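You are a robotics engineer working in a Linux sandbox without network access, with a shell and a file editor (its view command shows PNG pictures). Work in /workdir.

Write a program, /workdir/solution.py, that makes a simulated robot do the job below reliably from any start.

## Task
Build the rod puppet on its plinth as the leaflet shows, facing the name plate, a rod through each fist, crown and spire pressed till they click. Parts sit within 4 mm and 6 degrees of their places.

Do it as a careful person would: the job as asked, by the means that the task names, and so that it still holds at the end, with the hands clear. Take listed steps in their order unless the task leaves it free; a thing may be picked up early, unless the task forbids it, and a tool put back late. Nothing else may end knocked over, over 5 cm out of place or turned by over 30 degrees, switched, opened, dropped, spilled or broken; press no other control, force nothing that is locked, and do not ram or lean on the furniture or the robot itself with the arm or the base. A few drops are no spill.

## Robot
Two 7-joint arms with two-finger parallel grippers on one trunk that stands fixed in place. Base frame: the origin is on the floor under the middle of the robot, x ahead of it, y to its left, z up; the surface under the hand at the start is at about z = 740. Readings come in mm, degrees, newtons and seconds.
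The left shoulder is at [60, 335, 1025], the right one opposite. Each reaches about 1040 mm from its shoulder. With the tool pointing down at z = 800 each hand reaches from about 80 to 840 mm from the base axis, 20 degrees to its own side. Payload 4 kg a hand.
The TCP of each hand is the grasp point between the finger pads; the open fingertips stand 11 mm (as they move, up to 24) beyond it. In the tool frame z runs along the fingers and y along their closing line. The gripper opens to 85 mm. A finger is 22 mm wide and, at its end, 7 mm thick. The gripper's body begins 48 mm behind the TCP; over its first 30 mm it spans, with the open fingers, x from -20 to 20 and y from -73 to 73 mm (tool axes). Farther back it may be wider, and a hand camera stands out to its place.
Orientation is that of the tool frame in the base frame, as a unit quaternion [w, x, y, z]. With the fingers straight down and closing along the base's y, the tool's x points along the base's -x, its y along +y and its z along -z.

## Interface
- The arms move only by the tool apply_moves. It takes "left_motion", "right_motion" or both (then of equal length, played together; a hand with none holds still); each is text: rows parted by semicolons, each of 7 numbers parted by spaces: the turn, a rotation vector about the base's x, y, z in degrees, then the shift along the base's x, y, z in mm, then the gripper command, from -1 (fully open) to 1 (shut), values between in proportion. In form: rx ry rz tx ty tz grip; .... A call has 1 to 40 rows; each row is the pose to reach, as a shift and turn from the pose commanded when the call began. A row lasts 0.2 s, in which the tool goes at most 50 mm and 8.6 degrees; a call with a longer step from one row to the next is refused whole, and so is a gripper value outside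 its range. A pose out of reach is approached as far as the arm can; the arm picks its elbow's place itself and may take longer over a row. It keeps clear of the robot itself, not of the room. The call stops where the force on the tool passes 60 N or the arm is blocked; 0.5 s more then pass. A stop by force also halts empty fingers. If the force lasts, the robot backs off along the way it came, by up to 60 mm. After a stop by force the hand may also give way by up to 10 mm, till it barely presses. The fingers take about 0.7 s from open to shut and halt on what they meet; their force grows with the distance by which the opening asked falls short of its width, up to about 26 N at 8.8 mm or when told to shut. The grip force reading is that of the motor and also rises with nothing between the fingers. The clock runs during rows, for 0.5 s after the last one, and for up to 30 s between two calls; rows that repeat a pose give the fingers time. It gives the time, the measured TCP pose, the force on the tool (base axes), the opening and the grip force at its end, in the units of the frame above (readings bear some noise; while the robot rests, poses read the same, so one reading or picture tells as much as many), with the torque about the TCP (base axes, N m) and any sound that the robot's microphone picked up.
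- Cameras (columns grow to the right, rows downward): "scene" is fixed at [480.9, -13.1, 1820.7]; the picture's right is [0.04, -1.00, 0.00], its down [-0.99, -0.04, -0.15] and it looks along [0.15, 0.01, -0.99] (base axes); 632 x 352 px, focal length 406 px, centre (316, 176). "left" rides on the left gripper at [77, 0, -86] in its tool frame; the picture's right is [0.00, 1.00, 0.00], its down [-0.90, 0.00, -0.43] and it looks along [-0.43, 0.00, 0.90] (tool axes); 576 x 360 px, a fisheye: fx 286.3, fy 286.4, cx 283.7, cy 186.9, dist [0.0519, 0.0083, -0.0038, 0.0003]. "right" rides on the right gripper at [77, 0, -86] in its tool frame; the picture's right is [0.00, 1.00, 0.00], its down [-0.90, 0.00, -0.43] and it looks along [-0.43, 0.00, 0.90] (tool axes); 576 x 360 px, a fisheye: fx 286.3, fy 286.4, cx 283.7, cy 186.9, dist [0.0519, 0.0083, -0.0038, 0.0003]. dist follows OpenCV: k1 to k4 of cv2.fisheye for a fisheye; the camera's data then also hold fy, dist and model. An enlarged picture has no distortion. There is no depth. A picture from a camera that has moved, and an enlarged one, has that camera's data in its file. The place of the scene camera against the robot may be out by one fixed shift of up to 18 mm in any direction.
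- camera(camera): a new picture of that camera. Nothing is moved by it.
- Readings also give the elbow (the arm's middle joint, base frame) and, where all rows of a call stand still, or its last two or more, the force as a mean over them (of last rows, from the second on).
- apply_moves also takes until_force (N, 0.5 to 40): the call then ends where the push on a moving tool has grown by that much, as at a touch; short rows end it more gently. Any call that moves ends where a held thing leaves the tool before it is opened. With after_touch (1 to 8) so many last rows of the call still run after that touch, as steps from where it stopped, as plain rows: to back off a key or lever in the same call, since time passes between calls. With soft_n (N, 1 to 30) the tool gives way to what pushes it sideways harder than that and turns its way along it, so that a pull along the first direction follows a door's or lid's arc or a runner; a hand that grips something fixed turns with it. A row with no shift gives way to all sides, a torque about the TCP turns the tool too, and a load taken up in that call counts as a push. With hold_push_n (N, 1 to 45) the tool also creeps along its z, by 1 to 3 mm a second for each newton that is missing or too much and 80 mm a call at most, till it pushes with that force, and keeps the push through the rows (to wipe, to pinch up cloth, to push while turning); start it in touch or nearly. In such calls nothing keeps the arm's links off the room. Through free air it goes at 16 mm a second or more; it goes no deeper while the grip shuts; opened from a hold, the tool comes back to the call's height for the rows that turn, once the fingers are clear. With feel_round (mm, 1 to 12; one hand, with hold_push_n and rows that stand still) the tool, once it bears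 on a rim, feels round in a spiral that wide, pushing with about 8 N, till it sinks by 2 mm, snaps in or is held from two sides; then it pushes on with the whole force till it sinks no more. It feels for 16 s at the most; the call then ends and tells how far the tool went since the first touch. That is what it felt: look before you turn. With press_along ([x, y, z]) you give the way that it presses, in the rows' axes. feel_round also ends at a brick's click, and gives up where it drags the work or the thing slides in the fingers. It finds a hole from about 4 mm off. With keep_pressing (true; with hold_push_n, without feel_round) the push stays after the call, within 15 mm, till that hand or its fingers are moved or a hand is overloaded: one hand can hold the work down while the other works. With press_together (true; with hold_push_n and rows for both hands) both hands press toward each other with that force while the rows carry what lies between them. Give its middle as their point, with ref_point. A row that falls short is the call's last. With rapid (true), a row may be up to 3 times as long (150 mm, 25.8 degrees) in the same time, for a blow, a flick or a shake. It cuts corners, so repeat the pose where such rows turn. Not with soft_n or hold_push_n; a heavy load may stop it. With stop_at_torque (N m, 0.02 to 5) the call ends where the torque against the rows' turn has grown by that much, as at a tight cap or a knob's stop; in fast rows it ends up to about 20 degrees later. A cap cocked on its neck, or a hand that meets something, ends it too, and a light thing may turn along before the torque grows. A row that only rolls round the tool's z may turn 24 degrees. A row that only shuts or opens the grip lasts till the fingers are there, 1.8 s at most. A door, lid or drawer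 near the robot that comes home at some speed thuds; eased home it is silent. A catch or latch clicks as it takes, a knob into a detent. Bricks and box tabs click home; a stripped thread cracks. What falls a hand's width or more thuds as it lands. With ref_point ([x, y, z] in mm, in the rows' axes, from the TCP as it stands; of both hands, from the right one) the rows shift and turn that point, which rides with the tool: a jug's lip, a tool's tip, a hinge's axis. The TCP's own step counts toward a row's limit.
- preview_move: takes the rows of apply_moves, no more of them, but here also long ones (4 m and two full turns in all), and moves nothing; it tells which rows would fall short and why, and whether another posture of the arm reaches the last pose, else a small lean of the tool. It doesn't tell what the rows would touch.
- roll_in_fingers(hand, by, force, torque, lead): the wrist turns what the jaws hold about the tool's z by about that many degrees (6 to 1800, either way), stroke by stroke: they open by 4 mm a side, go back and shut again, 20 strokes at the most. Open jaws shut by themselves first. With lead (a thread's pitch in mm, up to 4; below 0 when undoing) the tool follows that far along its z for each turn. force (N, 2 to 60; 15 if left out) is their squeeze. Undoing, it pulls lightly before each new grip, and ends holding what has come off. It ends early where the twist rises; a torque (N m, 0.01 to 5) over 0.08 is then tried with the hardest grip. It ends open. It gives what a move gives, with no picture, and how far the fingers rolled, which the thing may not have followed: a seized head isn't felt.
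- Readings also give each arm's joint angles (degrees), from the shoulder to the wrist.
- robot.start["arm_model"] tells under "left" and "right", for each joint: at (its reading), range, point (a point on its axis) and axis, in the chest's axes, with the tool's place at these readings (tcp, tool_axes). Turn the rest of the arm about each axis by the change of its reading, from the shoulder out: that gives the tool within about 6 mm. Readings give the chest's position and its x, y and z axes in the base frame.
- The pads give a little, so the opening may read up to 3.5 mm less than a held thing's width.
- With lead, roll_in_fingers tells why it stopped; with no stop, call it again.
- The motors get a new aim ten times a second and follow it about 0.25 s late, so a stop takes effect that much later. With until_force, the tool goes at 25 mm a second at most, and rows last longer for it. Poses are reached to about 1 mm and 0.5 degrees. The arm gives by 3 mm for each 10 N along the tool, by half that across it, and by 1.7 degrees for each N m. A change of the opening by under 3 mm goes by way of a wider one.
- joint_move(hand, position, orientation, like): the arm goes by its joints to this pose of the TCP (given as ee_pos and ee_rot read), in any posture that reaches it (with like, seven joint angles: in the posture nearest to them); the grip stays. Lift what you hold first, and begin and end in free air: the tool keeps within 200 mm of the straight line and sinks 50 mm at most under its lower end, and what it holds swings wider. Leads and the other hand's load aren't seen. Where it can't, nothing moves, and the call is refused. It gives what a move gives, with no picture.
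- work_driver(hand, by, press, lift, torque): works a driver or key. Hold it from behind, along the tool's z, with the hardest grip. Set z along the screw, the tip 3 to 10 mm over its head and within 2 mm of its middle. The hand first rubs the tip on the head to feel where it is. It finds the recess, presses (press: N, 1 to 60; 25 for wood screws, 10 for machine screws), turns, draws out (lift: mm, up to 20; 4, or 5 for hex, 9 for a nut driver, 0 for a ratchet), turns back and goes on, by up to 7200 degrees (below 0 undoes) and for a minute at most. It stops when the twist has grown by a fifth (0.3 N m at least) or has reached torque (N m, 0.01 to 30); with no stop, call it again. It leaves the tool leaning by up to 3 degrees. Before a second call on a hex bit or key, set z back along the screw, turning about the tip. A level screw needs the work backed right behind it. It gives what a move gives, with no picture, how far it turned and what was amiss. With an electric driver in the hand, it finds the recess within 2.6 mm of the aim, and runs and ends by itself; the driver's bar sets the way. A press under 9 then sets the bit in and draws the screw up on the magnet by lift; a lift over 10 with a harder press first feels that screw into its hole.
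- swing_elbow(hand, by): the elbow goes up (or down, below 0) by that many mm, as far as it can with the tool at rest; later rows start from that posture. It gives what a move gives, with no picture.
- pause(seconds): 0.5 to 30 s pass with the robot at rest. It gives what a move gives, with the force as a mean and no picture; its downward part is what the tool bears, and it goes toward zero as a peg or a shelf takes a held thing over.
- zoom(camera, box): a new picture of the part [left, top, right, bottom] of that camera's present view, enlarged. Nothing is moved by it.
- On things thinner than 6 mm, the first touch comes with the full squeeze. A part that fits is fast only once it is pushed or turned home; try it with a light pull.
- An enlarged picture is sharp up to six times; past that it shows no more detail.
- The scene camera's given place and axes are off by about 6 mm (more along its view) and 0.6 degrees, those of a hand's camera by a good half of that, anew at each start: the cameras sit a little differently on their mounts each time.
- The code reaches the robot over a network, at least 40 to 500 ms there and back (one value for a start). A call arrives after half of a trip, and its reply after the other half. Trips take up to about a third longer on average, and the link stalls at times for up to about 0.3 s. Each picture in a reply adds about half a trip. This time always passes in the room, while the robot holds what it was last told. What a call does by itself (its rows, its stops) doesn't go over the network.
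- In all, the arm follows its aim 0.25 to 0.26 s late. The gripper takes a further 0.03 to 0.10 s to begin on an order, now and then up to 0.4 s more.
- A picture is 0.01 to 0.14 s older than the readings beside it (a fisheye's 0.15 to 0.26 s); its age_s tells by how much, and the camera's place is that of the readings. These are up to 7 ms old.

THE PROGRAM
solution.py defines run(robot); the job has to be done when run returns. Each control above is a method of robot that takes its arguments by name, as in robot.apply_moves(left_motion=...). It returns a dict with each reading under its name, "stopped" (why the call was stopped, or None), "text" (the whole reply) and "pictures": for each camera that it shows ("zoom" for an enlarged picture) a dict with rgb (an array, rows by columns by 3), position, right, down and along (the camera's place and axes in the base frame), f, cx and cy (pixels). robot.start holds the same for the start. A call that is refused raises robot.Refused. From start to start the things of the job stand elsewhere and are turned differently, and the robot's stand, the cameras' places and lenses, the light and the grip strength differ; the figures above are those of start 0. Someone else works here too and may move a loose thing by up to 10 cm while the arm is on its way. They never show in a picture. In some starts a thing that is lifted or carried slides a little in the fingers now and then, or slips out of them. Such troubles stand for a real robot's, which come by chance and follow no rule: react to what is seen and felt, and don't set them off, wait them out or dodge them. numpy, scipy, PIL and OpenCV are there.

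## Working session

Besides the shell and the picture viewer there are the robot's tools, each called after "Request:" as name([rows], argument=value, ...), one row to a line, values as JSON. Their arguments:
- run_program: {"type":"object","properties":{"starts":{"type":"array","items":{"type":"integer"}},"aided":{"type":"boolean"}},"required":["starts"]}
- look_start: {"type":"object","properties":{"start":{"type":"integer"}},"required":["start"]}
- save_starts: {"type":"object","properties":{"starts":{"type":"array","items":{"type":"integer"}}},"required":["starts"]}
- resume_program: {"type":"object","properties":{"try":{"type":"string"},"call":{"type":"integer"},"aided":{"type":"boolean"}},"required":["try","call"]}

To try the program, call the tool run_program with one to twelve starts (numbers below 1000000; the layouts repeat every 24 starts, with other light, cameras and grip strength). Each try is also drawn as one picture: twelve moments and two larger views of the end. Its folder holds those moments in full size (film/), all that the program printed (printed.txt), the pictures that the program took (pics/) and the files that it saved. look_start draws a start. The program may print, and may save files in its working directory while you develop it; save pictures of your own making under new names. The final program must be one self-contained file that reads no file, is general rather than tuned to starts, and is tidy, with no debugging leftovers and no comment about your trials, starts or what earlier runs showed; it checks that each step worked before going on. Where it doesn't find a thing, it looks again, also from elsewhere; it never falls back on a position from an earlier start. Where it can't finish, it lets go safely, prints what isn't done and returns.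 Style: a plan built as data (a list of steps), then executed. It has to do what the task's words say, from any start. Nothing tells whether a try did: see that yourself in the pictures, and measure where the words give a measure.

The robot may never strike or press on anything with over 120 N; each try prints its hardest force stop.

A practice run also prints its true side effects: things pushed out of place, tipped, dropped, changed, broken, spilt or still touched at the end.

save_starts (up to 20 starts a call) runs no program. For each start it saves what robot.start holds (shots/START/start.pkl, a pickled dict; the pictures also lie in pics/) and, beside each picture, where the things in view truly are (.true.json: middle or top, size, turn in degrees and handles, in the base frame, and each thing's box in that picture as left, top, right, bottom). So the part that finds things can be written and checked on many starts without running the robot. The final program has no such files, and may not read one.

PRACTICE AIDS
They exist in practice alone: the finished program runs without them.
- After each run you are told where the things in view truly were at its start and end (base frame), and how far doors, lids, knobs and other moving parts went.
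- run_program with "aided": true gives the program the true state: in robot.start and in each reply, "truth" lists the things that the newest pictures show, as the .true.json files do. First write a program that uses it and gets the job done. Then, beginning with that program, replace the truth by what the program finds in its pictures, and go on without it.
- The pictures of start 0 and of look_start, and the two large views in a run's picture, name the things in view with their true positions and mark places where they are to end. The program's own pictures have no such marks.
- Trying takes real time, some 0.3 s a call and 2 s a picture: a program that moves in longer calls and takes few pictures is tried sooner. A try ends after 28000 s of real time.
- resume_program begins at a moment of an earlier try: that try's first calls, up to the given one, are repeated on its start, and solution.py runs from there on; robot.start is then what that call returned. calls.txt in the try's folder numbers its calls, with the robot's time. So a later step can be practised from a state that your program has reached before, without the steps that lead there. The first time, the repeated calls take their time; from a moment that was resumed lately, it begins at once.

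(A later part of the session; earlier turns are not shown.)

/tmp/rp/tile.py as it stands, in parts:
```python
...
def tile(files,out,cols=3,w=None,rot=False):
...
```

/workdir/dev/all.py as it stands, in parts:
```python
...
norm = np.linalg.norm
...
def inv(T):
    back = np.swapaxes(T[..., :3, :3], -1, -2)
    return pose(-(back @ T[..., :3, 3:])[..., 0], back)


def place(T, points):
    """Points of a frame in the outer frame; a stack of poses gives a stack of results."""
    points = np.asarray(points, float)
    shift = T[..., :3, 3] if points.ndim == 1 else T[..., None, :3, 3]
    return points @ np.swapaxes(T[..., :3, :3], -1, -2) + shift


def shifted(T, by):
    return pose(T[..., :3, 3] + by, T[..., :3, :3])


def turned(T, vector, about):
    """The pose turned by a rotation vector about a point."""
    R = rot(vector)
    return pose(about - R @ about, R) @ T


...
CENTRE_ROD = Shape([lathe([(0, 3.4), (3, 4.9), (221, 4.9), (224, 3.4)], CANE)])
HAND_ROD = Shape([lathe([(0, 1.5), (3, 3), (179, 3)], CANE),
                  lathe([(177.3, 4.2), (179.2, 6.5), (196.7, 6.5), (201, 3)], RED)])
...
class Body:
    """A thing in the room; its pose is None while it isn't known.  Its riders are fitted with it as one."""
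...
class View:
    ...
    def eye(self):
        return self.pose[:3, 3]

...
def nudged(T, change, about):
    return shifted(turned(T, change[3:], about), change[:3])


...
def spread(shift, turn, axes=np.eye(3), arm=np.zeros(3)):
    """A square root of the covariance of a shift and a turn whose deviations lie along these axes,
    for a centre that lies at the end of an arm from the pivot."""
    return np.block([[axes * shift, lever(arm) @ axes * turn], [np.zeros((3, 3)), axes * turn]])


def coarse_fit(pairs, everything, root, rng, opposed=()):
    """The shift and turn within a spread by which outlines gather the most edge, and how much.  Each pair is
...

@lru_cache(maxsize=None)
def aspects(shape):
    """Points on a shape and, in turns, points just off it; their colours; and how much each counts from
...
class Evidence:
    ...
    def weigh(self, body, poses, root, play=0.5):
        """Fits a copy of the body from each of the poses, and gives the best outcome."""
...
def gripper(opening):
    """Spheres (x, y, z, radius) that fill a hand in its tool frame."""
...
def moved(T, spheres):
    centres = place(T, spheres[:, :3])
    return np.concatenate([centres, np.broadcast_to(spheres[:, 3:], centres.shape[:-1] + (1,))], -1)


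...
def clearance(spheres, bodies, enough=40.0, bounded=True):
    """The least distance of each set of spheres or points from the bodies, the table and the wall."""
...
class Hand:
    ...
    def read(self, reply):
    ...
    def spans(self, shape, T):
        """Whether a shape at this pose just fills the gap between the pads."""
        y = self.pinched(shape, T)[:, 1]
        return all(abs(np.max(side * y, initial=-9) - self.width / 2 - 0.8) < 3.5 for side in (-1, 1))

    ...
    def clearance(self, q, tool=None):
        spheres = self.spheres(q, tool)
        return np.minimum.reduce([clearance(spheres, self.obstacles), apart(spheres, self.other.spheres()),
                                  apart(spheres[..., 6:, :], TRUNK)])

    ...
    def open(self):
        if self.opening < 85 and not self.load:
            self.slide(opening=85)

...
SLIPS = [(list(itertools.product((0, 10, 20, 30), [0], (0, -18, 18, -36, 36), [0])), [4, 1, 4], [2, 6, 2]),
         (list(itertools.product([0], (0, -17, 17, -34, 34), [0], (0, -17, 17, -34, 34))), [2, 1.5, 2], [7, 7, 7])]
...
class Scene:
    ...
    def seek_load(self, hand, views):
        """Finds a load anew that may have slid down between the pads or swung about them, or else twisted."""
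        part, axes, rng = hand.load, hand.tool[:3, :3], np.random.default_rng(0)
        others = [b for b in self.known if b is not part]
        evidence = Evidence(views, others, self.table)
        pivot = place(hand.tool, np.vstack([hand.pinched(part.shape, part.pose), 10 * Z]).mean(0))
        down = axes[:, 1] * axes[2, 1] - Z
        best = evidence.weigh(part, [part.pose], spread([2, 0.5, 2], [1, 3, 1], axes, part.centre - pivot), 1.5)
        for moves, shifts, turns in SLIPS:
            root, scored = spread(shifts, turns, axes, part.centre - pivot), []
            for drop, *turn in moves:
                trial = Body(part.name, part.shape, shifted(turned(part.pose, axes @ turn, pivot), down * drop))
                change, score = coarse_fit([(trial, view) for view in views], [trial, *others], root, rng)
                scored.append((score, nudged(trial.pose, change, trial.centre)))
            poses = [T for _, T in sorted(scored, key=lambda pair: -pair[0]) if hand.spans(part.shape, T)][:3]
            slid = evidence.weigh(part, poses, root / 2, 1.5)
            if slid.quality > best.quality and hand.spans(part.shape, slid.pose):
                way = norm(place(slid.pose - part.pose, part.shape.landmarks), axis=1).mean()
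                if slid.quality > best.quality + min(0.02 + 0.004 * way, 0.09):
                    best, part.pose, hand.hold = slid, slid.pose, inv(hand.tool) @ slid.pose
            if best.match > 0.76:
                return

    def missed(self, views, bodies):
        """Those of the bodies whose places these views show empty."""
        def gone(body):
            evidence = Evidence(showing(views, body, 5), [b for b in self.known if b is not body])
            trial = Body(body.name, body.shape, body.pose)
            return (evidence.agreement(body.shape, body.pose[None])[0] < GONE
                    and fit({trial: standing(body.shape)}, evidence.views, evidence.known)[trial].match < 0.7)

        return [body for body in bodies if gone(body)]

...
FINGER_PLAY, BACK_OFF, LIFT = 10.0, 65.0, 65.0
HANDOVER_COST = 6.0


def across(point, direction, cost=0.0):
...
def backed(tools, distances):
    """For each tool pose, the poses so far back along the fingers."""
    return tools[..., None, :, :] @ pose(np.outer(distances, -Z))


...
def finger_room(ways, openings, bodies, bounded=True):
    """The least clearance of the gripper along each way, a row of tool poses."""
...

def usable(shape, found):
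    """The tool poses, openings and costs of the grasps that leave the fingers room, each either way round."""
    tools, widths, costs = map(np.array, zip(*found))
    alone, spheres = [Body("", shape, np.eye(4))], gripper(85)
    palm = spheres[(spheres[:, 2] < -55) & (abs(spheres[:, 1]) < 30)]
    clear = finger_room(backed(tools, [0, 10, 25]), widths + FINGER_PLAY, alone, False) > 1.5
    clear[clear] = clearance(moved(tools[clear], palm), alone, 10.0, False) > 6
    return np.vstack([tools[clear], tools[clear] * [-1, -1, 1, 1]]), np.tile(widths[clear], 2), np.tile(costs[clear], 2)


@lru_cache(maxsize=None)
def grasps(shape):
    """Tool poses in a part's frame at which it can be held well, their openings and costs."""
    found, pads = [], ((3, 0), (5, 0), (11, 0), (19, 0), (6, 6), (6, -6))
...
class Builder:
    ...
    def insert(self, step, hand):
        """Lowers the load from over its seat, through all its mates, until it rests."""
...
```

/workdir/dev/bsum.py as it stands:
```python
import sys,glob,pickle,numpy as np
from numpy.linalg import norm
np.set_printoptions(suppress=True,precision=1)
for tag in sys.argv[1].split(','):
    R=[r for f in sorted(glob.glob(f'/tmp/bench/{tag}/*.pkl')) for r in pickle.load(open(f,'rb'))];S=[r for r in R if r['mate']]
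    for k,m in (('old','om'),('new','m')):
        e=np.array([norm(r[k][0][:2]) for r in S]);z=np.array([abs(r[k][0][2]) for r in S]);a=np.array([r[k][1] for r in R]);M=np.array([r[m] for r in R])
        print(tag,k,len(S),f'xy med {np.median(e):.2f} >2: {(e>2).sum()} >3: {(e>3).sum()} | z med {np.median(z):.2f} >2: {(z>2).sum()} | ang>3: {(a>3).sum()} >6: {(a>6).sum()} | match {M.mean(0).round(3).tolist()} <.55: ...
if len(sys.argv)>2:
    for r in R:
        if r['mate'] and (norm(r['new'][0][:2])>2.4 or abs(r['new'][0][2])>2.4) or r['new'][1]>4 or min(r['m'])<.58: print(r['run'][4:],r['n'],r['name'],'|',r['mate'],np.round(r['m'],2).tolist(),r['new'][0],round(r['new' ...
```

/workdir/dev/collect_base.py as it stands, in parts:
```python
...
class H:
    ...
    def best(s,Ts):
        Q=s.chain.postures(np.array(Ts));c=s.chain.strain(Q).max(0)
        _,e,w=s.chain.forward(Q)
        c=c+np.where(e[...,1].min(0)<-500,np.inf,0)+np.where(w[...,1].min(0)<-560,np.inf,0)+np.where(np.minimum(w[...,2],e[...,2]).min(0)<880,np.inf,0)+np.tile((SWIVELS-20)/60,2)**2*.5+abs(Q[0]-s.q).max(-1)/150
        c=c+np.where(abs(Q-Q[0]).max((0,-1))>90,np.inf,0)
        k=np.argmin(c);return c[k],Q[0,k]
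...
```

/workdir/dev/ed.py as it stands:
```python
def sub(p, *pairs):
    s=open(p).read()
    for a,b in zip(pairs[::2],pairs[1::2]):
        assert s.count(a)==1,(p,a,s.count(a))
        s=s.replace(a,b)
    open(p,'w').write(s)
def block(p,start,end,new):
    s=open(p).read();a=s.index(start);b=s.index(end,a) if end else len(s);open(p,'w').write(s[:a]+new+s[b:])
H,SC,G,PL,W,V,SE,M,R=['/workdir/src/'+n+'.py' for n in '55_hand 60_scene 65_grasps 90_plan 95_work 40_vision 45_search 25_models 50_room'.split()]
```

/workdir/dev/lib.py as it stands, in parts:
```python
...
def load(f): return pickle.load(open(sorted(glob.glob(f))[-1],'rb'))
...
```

```bash
cd /workdir; ls /tmp/bench/st2; cat /tmp/bench_st2.out; python3 dev/bsum.py st2 list
```

```text
026_start100.pkl
026_start101.pkl
026_start111.pkl
026_start113.pkl
026_start115.pkl
026_start97.pkl
st2 old 288 xy med 0.87 >2: 53 >3: 29 | z med 0.60 >2: 36 | ang>3: 20 >6: 9 | match [0.758, 0.822] <.55: [11  5] <.65: [43 19] 
st2 new 288 xy med 0.73 >2: 27 >3: 8 | z med 0.52 >2: 14 | ang>3: 9 >6: 0 | match [0.782, 0.833] <.55: [4 3] <.65: [20 10] slid 25 t 8.2
start100 17 torso | centre rod [0.79, 0.96] [-0.4 -0.1  3.6] 1 old [0.82, 0.97] [-1.9  0.4  1. ] 1 
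start100 18 torso | centre rod [0.81, 0.92] [-0.4 -0.1  3.1] 1 old [0.81, 0.88] [-0.4  0.   1.8] 1 
start100 68 right forearm | right upper arm [0.72, 0.71] [ 2.   1.4 -0.3] 2 old [0.64, 0.82] [ 0.7  0.6 -1.1] 3 SLID
start100 69 right forearm | right upper arm [0.7, 0.72] [ 1.9  1.5 -0.7] 1 old [0.66, 0.81] [ 1.   1.2 -1. ] 1 
start100 70 right forearm | right upper arm [0.6, 0.9] [1.3 1.  0. ] 4 old [0.52, 0.85] [ 1.8  0.6 -0.6] 3 
start100 71 right forearm | right upper arm [0.64, 0.69] [3.7 1.8 1.1] 1 old [0.64, 0.7] [3.2 1.3 1.2] 2 SLID
start100 72 right forearm | right upper arm [0.71, 0.7] [ 1.9  1.5 -0.9] 1 old [0.65, 0.84] [ 0.8  1.2 -1.4] 1 
start100 73 right forearm | right upper arm [0.69, 0.72] [ 2.1  1.9 -0.3] 1 old [0.66, 0.74] [ 1.5  1.8 -1.2] 1 
start100 74 right forearm | right upper arm [0.57, 0.88] [ 1.2  1.4 -0.5] 4 old [0.58, 0.87] [ 0.7  0.9 -1.9] 3 
start100 75 right forearm | right upper arm [0.51, 0.86] [ 1.2  2.  -0. ] 4 old [0.48, 0.88] [ 1.2  2.4 -1.3] 4 
start100 76 right forearm | right upper arm [0.54, 0.84] [ 1.9  1.4 -0.6] 3 old [0.56, 0.83] [ 2.   1.4 -1. ] 3 SLID
start100 77 right forearm | right upper arm [0.56, 0.87] [ 2.1  1.3 -0.6] 4 old [0.56, 0.87] [ 2.1  1.3 -1.1] 4 
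start100 79 right forearm | right upper arm [0.61, 0.82] [ 1.7  1.9 -0.4] 4 old [0.52, 0.78] [ 1.8  4.7 -2.8] 6 
start101 17 torso | centre rod [0.76, 0.84] [ 1.  -4.   1.3] 0 old [0.76, 0.85] [ 0.6 -3.8  1.2] 0 
start101 18 torso | centre rod [0.8, 0.83] [ 2.1 -6.1  1.4] 1 old [0.79, 0.83] [ 1.1 -5.6  1. ] 1 
start101 73 spire | crown [0.75, 0.74] [-0.3  2.8  0.8] 0 old [0.75, 0.73] [-0.7  2.7  1.1] 0 
start111 2 centre rod | plinth [0.48, 0.88] [  0.7  -0.7 -20.4] 0 old [0.48, 1] [  0.7  -0.7 -20.6] 0 
start111 3 centre rod | plinth [0.58, 0.91] [  0.7   0.3 -18.7] 0 old [0.58, 1] [  0.6  -0.  -19.8] 0 SLID
start111 4 centre rod | plinth [0.56, 0.92] [  0.6  -0.1 -18.6] 0 old [0.56, 1] [  0.5  -0.5 -19. ] 0 
start111 30 wing | torso [0.75, 0.56] [-2.3  2.9  1.5] 0 old [0.67, 0.54] [-1.4  2.8  1.4] 0 
start111 54 right upper arm | torso [0.77, 0.75] [-1.8 -1.9  1.2] 1 old [0.72, 0.73] [-2.2 -1.7  1.4] 1 
start111 60 right upper arm | torso [0.78, 0.78] [-1.1 -0.1  2.6] 2 old [0.76, 0.77] [-1.1 -0.1  2.8] 2 
start111 70 left forearm | left upper arm [0.72, 0.61] [ 3.9 -2.3 -0.2] 1 old [0.68, 0.62] [ 3.8 -0.6  0.1] 1 
start111 90 left hand rod | plinth [0.82, 0.84] [-0.3 -0.9 -8.8] 1 old [0.83, 1] [ 0.1 -0.8 -5.3] 1 SLID
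start111 91 left hand rod | left forearm [0.8, 0.41] [ 9.1  5.  -6. ] 0 old [0.8, 0.42] [11.3  3.2 -3.9] 0 
start111 92 left hand rod | left forearm [0.78, 0.8] [-0.5  0.6 -3.4] 1 old [0.79, 0.34] [ 7.2  4.5 -2.8] 1 
start111 93 left hand rod | left forearm [0.77, 0.38] [ 9.7  4.  -1.5] 1 old [0.79, 0.39] [ 7.5  4.5 -0.5] 0 
start115 23 torso | centre rod [0.81, 0.94] [0.6 0.2 3.4] 0 old [0.81, 0.91] [0.1 0.2 2.8] 0 
start115 28 wing | torso [0.78, 0.65] [-1.4 -2.  -2.1] 1 old [0.77, 0.59] [-1.7 -2.8 -3.5] 0 
start115 42 collar | centre rod [0.89, 0.67] [-3.3 -0.1  0.9] 0 old [0.69, 0.68] [0.  1.5 3.8] 0 
start115 50 left upper arm | None [0.55, 0.55] [-0.4  0.3 -1.6] 0 old [0.56, 0.56] [-0.3 -0.3 -0.7] 0 
start115 66 right forearm | right upper arm [0.58, 0.77] [-0.6 -2.  -3.2] 1 old [0.6, 0.77] [-0.7 -1.9 -3.2] 1 SLID
start115 70 right forearm | right upper arm [0.71, 0.9] [-0.3 -2.5 -0.5] 2 old [0.63, 0.77] [ 0.1 -3.  -2.5] 1 
```

```bash
cd /workdir; cat > dev/bslid.py <<'E'
import sys,glob,pickle,numpy as np
from numpy.linalg import norm
np.set_printoptions(suppress=True,precision=1)
R=[r for f in sorted(glob.glob(f'/tmp/bench/{sys.argv[1]}/*.pkl')) for r in pickle.load(open(f,'rb'))]
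for r in R:
    F=r['finds']
    if F and (r['slid'] or norm(r['e0'][0])>5 or max(r['e0'][1:])>6):
        print(r['run'][9:],r['n'],r['name'][-9:],f"e0 {norm(r['e0'][0]):.0f}/{max(r['e0'][1:]):.0f}",'SLID'*r['slid'],' | '.join(f"q{f['q']:.2f} m{f['m']:.2f} way{f['way']:.0f} e{norm(f['e']):.0f}/{f['a']:.0f}"+'!'*(not f['spans']) for f in F))
E
python3 dev/bslid.py st2; sed -n '/grip .* centre rod/,/look 4:/p' runs/026_start111/log.txt | grep -vE "zoom|pause|joint_move" | cut -c1-170; python3 dev/v.py 026_start111 2 before
```

```text
100 62 t forearm e0 1/0 SLID q0.43 m0.74 way1 e1/1 | q0.46 m0.77 way2 e1/2 | q0.49 m0.81 way2 e1/0
100 64 t forearm e0 2/0 SLID q0.52 m0.69 way1 e1/1 | q0.60 m0.70 way3 e3/1 | q0.59 m0.69 way3 e3/1
100 68 t forearm e0 2/0 SLID q0.55 m0.69 way1 e1/1 | q0.65 m0.69 way4 e2/1 | q0.62 m0.63 way4 e1/12
100 71 t forearm e0 2/4 SLID q0.47 m0.61 way0 e2/4 | q0.58 m0.69 way2 e4/1 | q0.57 m0.67 way2 e4/1
100 76 t forearm e0 2/4 SLID q0.25 m0.53 way2 e2/4 | q0.23 m0.44 way17 e15/32 | q0.28 m0.55 way2 e2/4
101 24 wing e0 2/1 SLID q0.60 m0.78 way2 e3/1 | q0.64 m0.77 way2 e2/1
101 65 head e0 1/1 SLID q0.51 m0.71 way2 e2/1 | q0.56 m0.74 way2 e3/0 | q0.54 m0.73 way2 e2/0
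101 69 crown e0 1/1 SLID q0.46 m0.64 way2 e3/1 | q0.54 m0.64 way1 e2/1 | q0.53 m0.65 way1 e2/2
111 2 entre rod e0 21/1  q0.24 m0.49 way1 e20/1 | q0.23 m0.49 way1 e20/1 | q0.23 m0.48 way0 e21/1
111 3 entre rod e0 20/0 SLID q0.40 m0.58 way0 e20/0 | q0.39 m0.58 way1 e20/0 | q0.42 m0.57 way1 e20/0
111 22 wing e0 1/0 SLID q0.52 m0.69 way1 e2/1 | q0.58 m0.70 way3 e4/1 | q0.60 m0.78 way4 e4/5
111 31 wing e0 3/1 SLID q0.52 m0.68 way1 e4/1 | q0.56 m0.71 way2 e3/3 | q0.57 m0.72 way2 e3/3
111 81 t forearm e0 2/0 SLID q0.49 m0.81 way0 e2/0 | q0.53 m0.81 way2 e2/1
111 90  hand rod e0 2/1 SLID q0.47 m0.85 way2 e3/2 | q0.56 m0.80 way11 e8/0
111 91  hand rod e0 8/1  q0.55 m0.85 way5 e3/0 | q0.53 m0.85 way7 e4/1
111 92  hand rod e0 6/1  q0.53 m0.81 way3 e3/1 | q0.53 m0.81 way3 e3/1
113 2 entre rod e0 1/0 SLID q0.45 m0.74 way0 e1/0 | q0.45 m0.74 way0 e1/0 | q0.48 m0.74 way0 e2/0
113 26 wing e0 5/9  q0.50 m0.58 way2 e6/8 | q0.53 m0.59 way3 e3/6 | q0.49 m0.60 way3 e8/11
113 40 upper arm e0 1/1 SLID q0.54 m0.71 way1 e1/0 | q0.56 m0.71 way1 e1/0 | q0.57 m0.71 way1 e1/1
115 19 torso e0 2/0 SLID q0.68 m0.81 way0 e2/0 | q0.72 m0.82 way1 e1/0
115 56 upper arm e0 2/1 SLID q0.62 m0.72 way1 e1/0 | q0.64 m0.75 way2 e1/0 | q0.65 m0.76 way2 e1/0
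115 66 t forearm e0 1/1 SLID q0.32 m0.61 way1 e2/1 | q0.40 m0.63 way3 e3/1 | q0.39 m0.64 way2 e3/1
97 26 wing e0 3/1 SLID q0.66 m0.83 way1 e3/1 | q0.72 m0.86 way5 e2/1
97 37 upper arm e0 2/0 SLID q0.50 m0.79 way0 e2/1 | q0.56 m0.78 way4 e2/2
97 40 upper arm e0 2/0 SLID q0.50 m0.61 way1 e1/1 | q0.67 m0.76 way3 e1/0
97 56  hand rod e0 1/0 SLID q0.72 m0.96 way1 e2/0 | q0.77 m0.94 way2 e1/0
97 58  hand rod e0 1/0 SLID q0.70 m0.91 way1 e1/0 | q0.72 m0.89 way1 e1/0
97 59  hand rod e0 1/0 SLID q0.64 m0.88 way1 e1/0 | q0.68 m0.87 way0 e1/0
97 76 spire e0 4/1 SLID q0.56 m0.87 way2 e7/1 | q0.61 m0.87 way0 e5/1
   # > grip left centre rod
95 254s apply_moves L 6r 0.3 0.2 0.0 8.4 -16.4 -17.2 0.5 -> [799.5, 57.8, 908.8] [-0.3, -0.7, 0.1] 19.6 
96 256s apply_moves L 8r 0.0 0.0 0.0 9.6 -20.5 -22.6 0.5 5 -> [810.2, 37.3, 886.0] [-0.2, -0.6, -0.2] 19.6 
97 258s apply_moves L 5r 0.0 0.0 0.0 2.2 -5.2 -5.5 0.5 5 -> [811.4, 32.2, 880.8] [0.3, -0.6, 0.7] 19.6 
98 259s apply_moves L 2r 0.0 0.0 0.0 0.0 0.0 0.0 1.0 -> [811.8, 32.5, 881.0] [1.2, 1.3, 0.5] 10.1 
99 262s apply_moves L 12r 0.0 0.0 0.0 0.0 0.0 65.0 1.0 -> [811.9, 31.7, 946.1] [-0.7, 0.3, -0.8] 10.1 
   # > fit_part centre rod left
   # > watch right
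   # > enter centre rod left plinth
   # > sight centre rod left plinth
   # SLID [ -0.5  -1.2 -20. ] 28 deg
   # look 2: centre rod m=0.48 L=670 d=[-0.1  0.1  1.9] r=[ 0.1 -0.  -0.2] E=[ -0.2  -0.  -19.3] tilt 0/0
   # !! sight Trouble the centre rod can't be made out
   # < sight cpu 11
   # < enter cpu 11
110 287s apply_moves L 2r 0.0 0.0 0.0 0.0 0.0 0.0 1.0 10 -> [579.6, -119.4, 931.4] [0.4, 0.4, -1.1] 10.1 
   # < fit_part cpu 12
   # > recover
   # > fit_part centre rod left
   # > watch right
   # > enter centre rod left plinth
   # > sight centre rod left plinth
   # SLID [-0.1  0.3 -1.6] 21 deg
   # look 3: centre rod m=0.58 L=695 d=[0.1 0.  1.4] r=[-0.   0.   0.1] E=[ -0.2   0.4 -18.7] tilt 0/0
   # < sight cpu 13
   # doubt 0.27
118 308s apply_moves L 10r -0.2 -0.1 0.0 -0.4 -0.5 -26.2 1.0 4.0 -> [580.9, -118.7, 922.0] [-0.2, 0.9, -0.3] 10.1 
   # > sight centre rod left plinth
   # look 4: centre rod m=0.56 L=691 d=[ 0.  -0.4  0.6] r=[ 0.  -0.   0.2] E=[ -0.3   0.1 -18. ] tilt 0/0
```

View /workdir/dev/t.png

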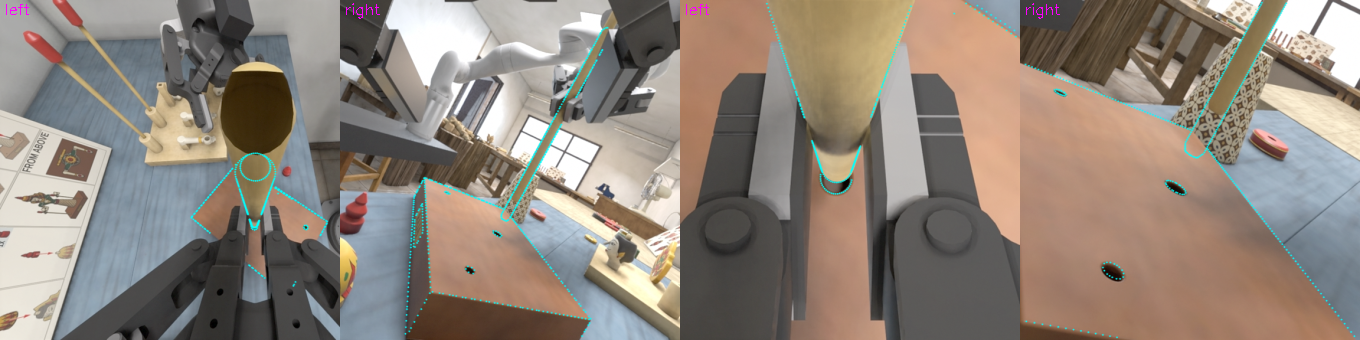

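```bash
cd /workdir; python3 - <<'E'
import re,glob,numpy as np
for f in sorted(glob.glob('runs/02[2-6]*/log.txt')):
    L=open(f).read().split('\n')
    for i,l in enumerate(L):
        m=re.search(r'SLID \[(.*?)\] (\d+) deg',l)
        if m:
            d=np.linalg.norm([float(v) for v in m[1].split()]);nxt=L[i+1]
            rnd=any(k in nxt for k in('rod','skirt','belt','collar','crown','spire'))
            if d>4.5 or int(m[2])>7 and not rnd: print(f[5:-8],round(d),m[2],re.sub(r' +',' ',re.sub(r' L=.*? E=',' E=',nxt))[:110])
E
ls /tmp/bench/st2; python3 dev/bslid.py st2 | grep -E "^(89|72|94)"
```

```text
025_start72 5 6  # look 50: right forearm m=0.68 E=[ 0.7 -0.5 -0.3] yaw+1 tilt 10/30
025_start89 5 13  # look 23: wing m=0.61 E=[0.5 0.8 1. ] yaw+0 tilt 9/5
026_start100 1 19  # look 67: right forearm m=0.63 E=[-0.4 0.3 0.9] yaw-5 tilt 18/2
026_start100 3 16  # look 68: right forearm m=0.64 E=[-0.2 1.2 -0.4] yaw+0 tilt 10/13
026_start111 20 28  # look 2: centre rod m=0.48 E=[ -0.2 -0. -19.3] tilt 0/0
026_start113 5 10  # look 26: wing m=0.58 E=[0.7 1.1 1.2] yaw-1 tilt 6/1
026_start97 5 2  # look 53: right forearm m=0.84 E=[ 0. 1.2 -0.5] yaw+0 tilt 3/3
026_start97 5 3  # look 76: spire m=0.80 E=[ 0.7 0.6 -0.1] tilt 1/1
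026_start100.pkl
026_start101.pkl
026_start111.pkl
026_start113.pkl
026_start115.pkl
026_start97.pkl
```

```bash
cd /workdir; grep -l "slipped out" runs/*/printed.txt | wc -l; grep -H "slipped out" runs/*/printed.txt | cut -c1-120; python3 - <<'E'
import re,glob,numpy as np
for f in sorted(glob.glob('runs/0[12]*/log.txt')):
    L=open(f).read().split('\n');held=None
    for i,l in enumerate(L):
        if (m:=re.search(r'> grip \w+ (.*)',l)): held=m[1];first=True
        m=re.search(r'look (\d+): (.*?) m=(\S+) .* d=\[(.*?)\] .*E=\[(.*?)\](.*)',l)
        if m and m[2]==held:
            d,e=(np.array([float(v) for v in m[k].split()]) for k in (4,5))
            if np.linalg.norm(e-d)>5.5 and first: print(f[5:-8],m[1],held,m[3],'before',(e-d).round(),'after',e.round(),m[6])
            first=np.linalg.norm(e)<4
E
```

```text
3
runs/021_start27/printed.txt:left forearm: the left forearm slipped out of the fingers
runs/025_start72/printed.txt:head: the head slipped out of the fingers
runs/026_start113/printed.txt:left upper arm: the left upper arm slipped out of the fingers
runs/026_start113/printed.txt:right upper arm: the right upper arm slipped out of the fingers
016_start3 5 skirt 0.48 before [-1. -7. 16.] after [15. -6. -3.]  tilt 26/5
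021_start33 60 right hand rod 0.74 before [  2.  -1. -17.] after [  1.  -1. -16.]  tilt 0/0
021_start44 6 skirt 0.67 before [ -2.   3. -30.] after [ -3.   2. -30.]  tilt 17/0
021_start44 8 skirt 0.61 before [ -1.  -1. -30.] after [ -0.   6. -30.]  tilt 16/14
021_start44 9 skirt 0.65 before [ -1.  14. -27.] after [  0.   7. -27.]  tilt 9/3
025_start72 40 right upper arm 0.85 before [-4. -4. -1.] after [ 0. -0. -1.]  yaw-0 tilt 0/0
025_start89 52 left forearm 0.51 before [-3. -5.  3.] after [-2. -5.  1.]  yaw+1 tilt 1/28
025_start91 68 right forearm 0.28 before [-24.  15. 114.] after [-25.  15. 118.]  yaw+155 tilt 5/178
026_start111 2 centre rod 0.48 before [ -0.  -0. -21.] after [ -0.  -0. -19.]  tilt 0/0
```

```bash
cd /workdir; cat > /tmp/e4.py <<'E'
import sys;sys.path.insert(0,'/workdir/dev')
from ed import *
block(SC,'''        for moves, shifts, turns in SLIPS:''','    def missed(','''        for moves, shifts, turns in SLIPS:
            if best.match > (0.9 if part.shape in (CENTRE_ROD, HAND_ROD) and moves is SLIPS[0][0] else 0.74):
                return
            root, scored = spread(shifts, turns, axes, part.centre - pivot), []
            for drop, *turn in moves:
                trial = Body(part.name, part.shape, shifted(turned(part.pose, axes @ turn, pivot), down * drop))
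                change, score = coarse_fit([(trial, view) for view in views], [trial, *others], root, rng)
                scored.append((score, nudged(trial.pose, change, trial.centre)))
            poses = [T for _, T in sorted(scored, key=lambda pair: -pair[0]) if hand.spans(part.shape, T)][:3]
            slid = evidence.weigh(part, poses, root / 2, 1.5)
            if slid.quality > best.quality and hand.spans(part.shape, slid.pose):
                way = norm(place(slid.pose - part.pose, part.shape.landmarks), axis=1).mean()
                if slid.match > best.match + 0.03 + 0.1 * way / part.shape.radius:
                    best, part.pose, hand.hold = slid, slid.pose, inv(hand.tool) @ slid.pose

''')
block(G,'def usable(','@lru_cache(maxsize=None)\ndef grasps','''def usable(shape, found):
    """The tool poses, openings and costs of the grasps, each either way round, that leave the fingers
    room and keep the part away from the palm and the lens."""
    tools, widths, costs = map(np.array, zip(*found))
    tools, widths, costs = np.vstack([tools, tools * [-1, -1, 1, 1]]), np.tile(widths, 2), np.tile(costs, 2)
    alone, spheres = [Body("", shape, np.eye(4))], gripper(85)
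    shy = np.vstack([spheres[(spheres[:, 2] < -55) & (abs(spheres[:, 1]) < 30)], LENS_ROOM])
    clear = finger_room(backed(tools, [0, 10, 25]), widths + FINGER_PLAY, alone, False) > 1.5
    clear[clear] = clearance(moved(tools[clear], shy), alone, 10.0, False) > 6
    return tools[clear], widths[clear], costs[clear]


''')
sub(G,'HANDOVER_COST = 6.0\n','HANDOVER_COST = 6.0\nLENS_ROOM = (77, 0, -86, 36)\n')
E
python3 /tmp/e4.py; grep -E "grasp at" runs/026_start100/log.txt | tail -3; python3 dev/v.py 026_start100 70 after; cp dev/t.png dev/m0.png;  python3 dev/v.py 026_start100 72 after; cp dev/t.png dev/m1.png; python3 -c "
import cv2,numpy as np
a,b=cv2.imread('dev/m0.png'),cv2.imread('dev/m1.png');w=max(a.shape[1],b.shape[1])
cv2.imwrite('dev/t.png',np.vstack([np.pad(x,((0,0),(0,w-x.shape[1]),(0,0))) for x in(a,b)]))"
```

```text
   # grasp at [  0. -30.  22.] z=[ 0.    0.26 -0.97] y=[1. 0. 0.] w=12.4; world z=[ 0.3  -0.06 -0.95]
   # grasp at [ 0. -5. 27.] z=[ 0.    0.26 -0.97] y=[-1.  0. -0.] w=16.0; world z=[ 0.31 -0.06 -0.95]
   # grasp at [ -2. -54.   6.] z=[0.5  0.87 0.  ] y=[ 0.  0. -1.] w=12.4; world z=[ 0.83  0.16 -0.54]
```

View /workdir/dev/t.png

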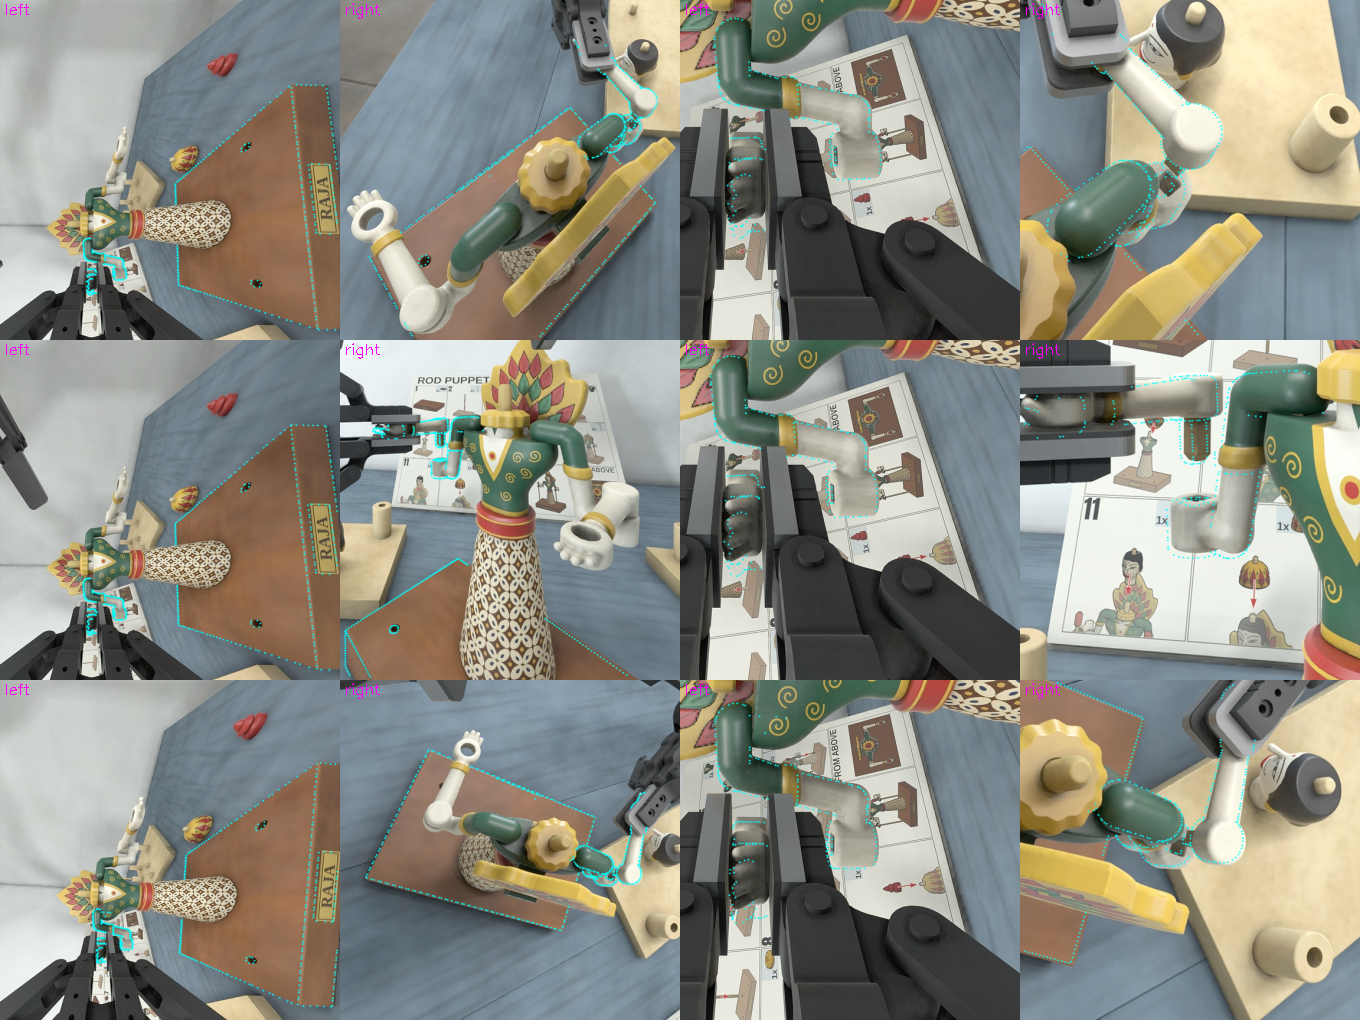

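```bash
cd /workdir; ls; ls src dev; ps aux | grep -E "python|bench" | head; wc -l src/*.py
```

```text
__pycache__
dev
pics
runs
shots
solution.py
src
start0
dev:
all.py
arms.py
base.py
bench.py
bench.sh
bslid.py
bsum.py
build.sh
c1.py
c2.py
c3.py
collect_base.py
collect_survey.py
colour_feat.pkl
colour_rows.pkl
colour_views.pkl
common.py
dev.json
ed.py
exp1.py
exp1r.py
fake.py
found_15.pkl
found_17.pkl
found_19.pkl
g.py
grips.py
hist.py
kin_test.py
lib.py
log.sh
m0.png
m1.png
m1.py
m2.png
m2.py
m3.png
mont.py
ortho.py
par.sh
real.py
rect.py
refine.py
replay.py
routes.py
scatter.py
seek.py
show_parts.py
showpart.py
smoke.py
survey_poses.pkl
sv.py
sve.py
t.png
t.py
t1.py
t10.py
t11.py
t12.py
t13.py
t14.py
t15.py
t16.py
t17.py
t18.py
t19.py
t2.png
t2.py
t20.py
t21.py
t22.py
t23.py
t24.py
t25.py
t26.py
t27.py
t28.py
t29.py
t3.py
t30.py
t31.py
t32.py
t33.py
t34.py
t35.py
t36.py
t37.py
t38.py
t39.py
t4.py
t40.py
t41.py
t42.py
t43.py
t44.py
t5.py
t6.py
t7.py
t8.py
t9.py
t_12.png
t_15.png
t_17.png
t_19.png
tail.py
tile.py
v.py

src:
00_head.py
10_geom.py
20_shapes.py
25_models.py
30_kin.py
40_vision.py
45_search.py
50_room.py
55_hand.py
60_scene.py
65_grasps.py
90_plan.py
95_work.py
agent     8625  0.0  0.1   5260  4212 ?        S    06:10   0:00 /bin/bash dev/bench.sh st2 026_start111 026_start115 026_start100 026_start113 026_start101 026_start97 025_start89 025_start72 025_start94
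agent     8629  0.0  0.0   3660  2380 ?        S    06:10   0:00 xargs -P2 -I{} python3 dev/bench.py st2 {}
agent     9174  0.0  0.0   4320  2688 ?        S    06:33   0:00 grep -E python|bench
    21 src/00_head.py
    85 src/10_geom.py
   170 src/20_shapes.py
   103 src/25_models.py
    81 src/30_kin.py
   411 src/40_vision.py
   199 src/45_search.py
    85 src/50_room.py
   318 src/55_hand.py
   303 src/60_scene.py
   194 src/65_grasps.py
    67 src/90_plan.py
   680 src/95_work.py
  2717 total
```

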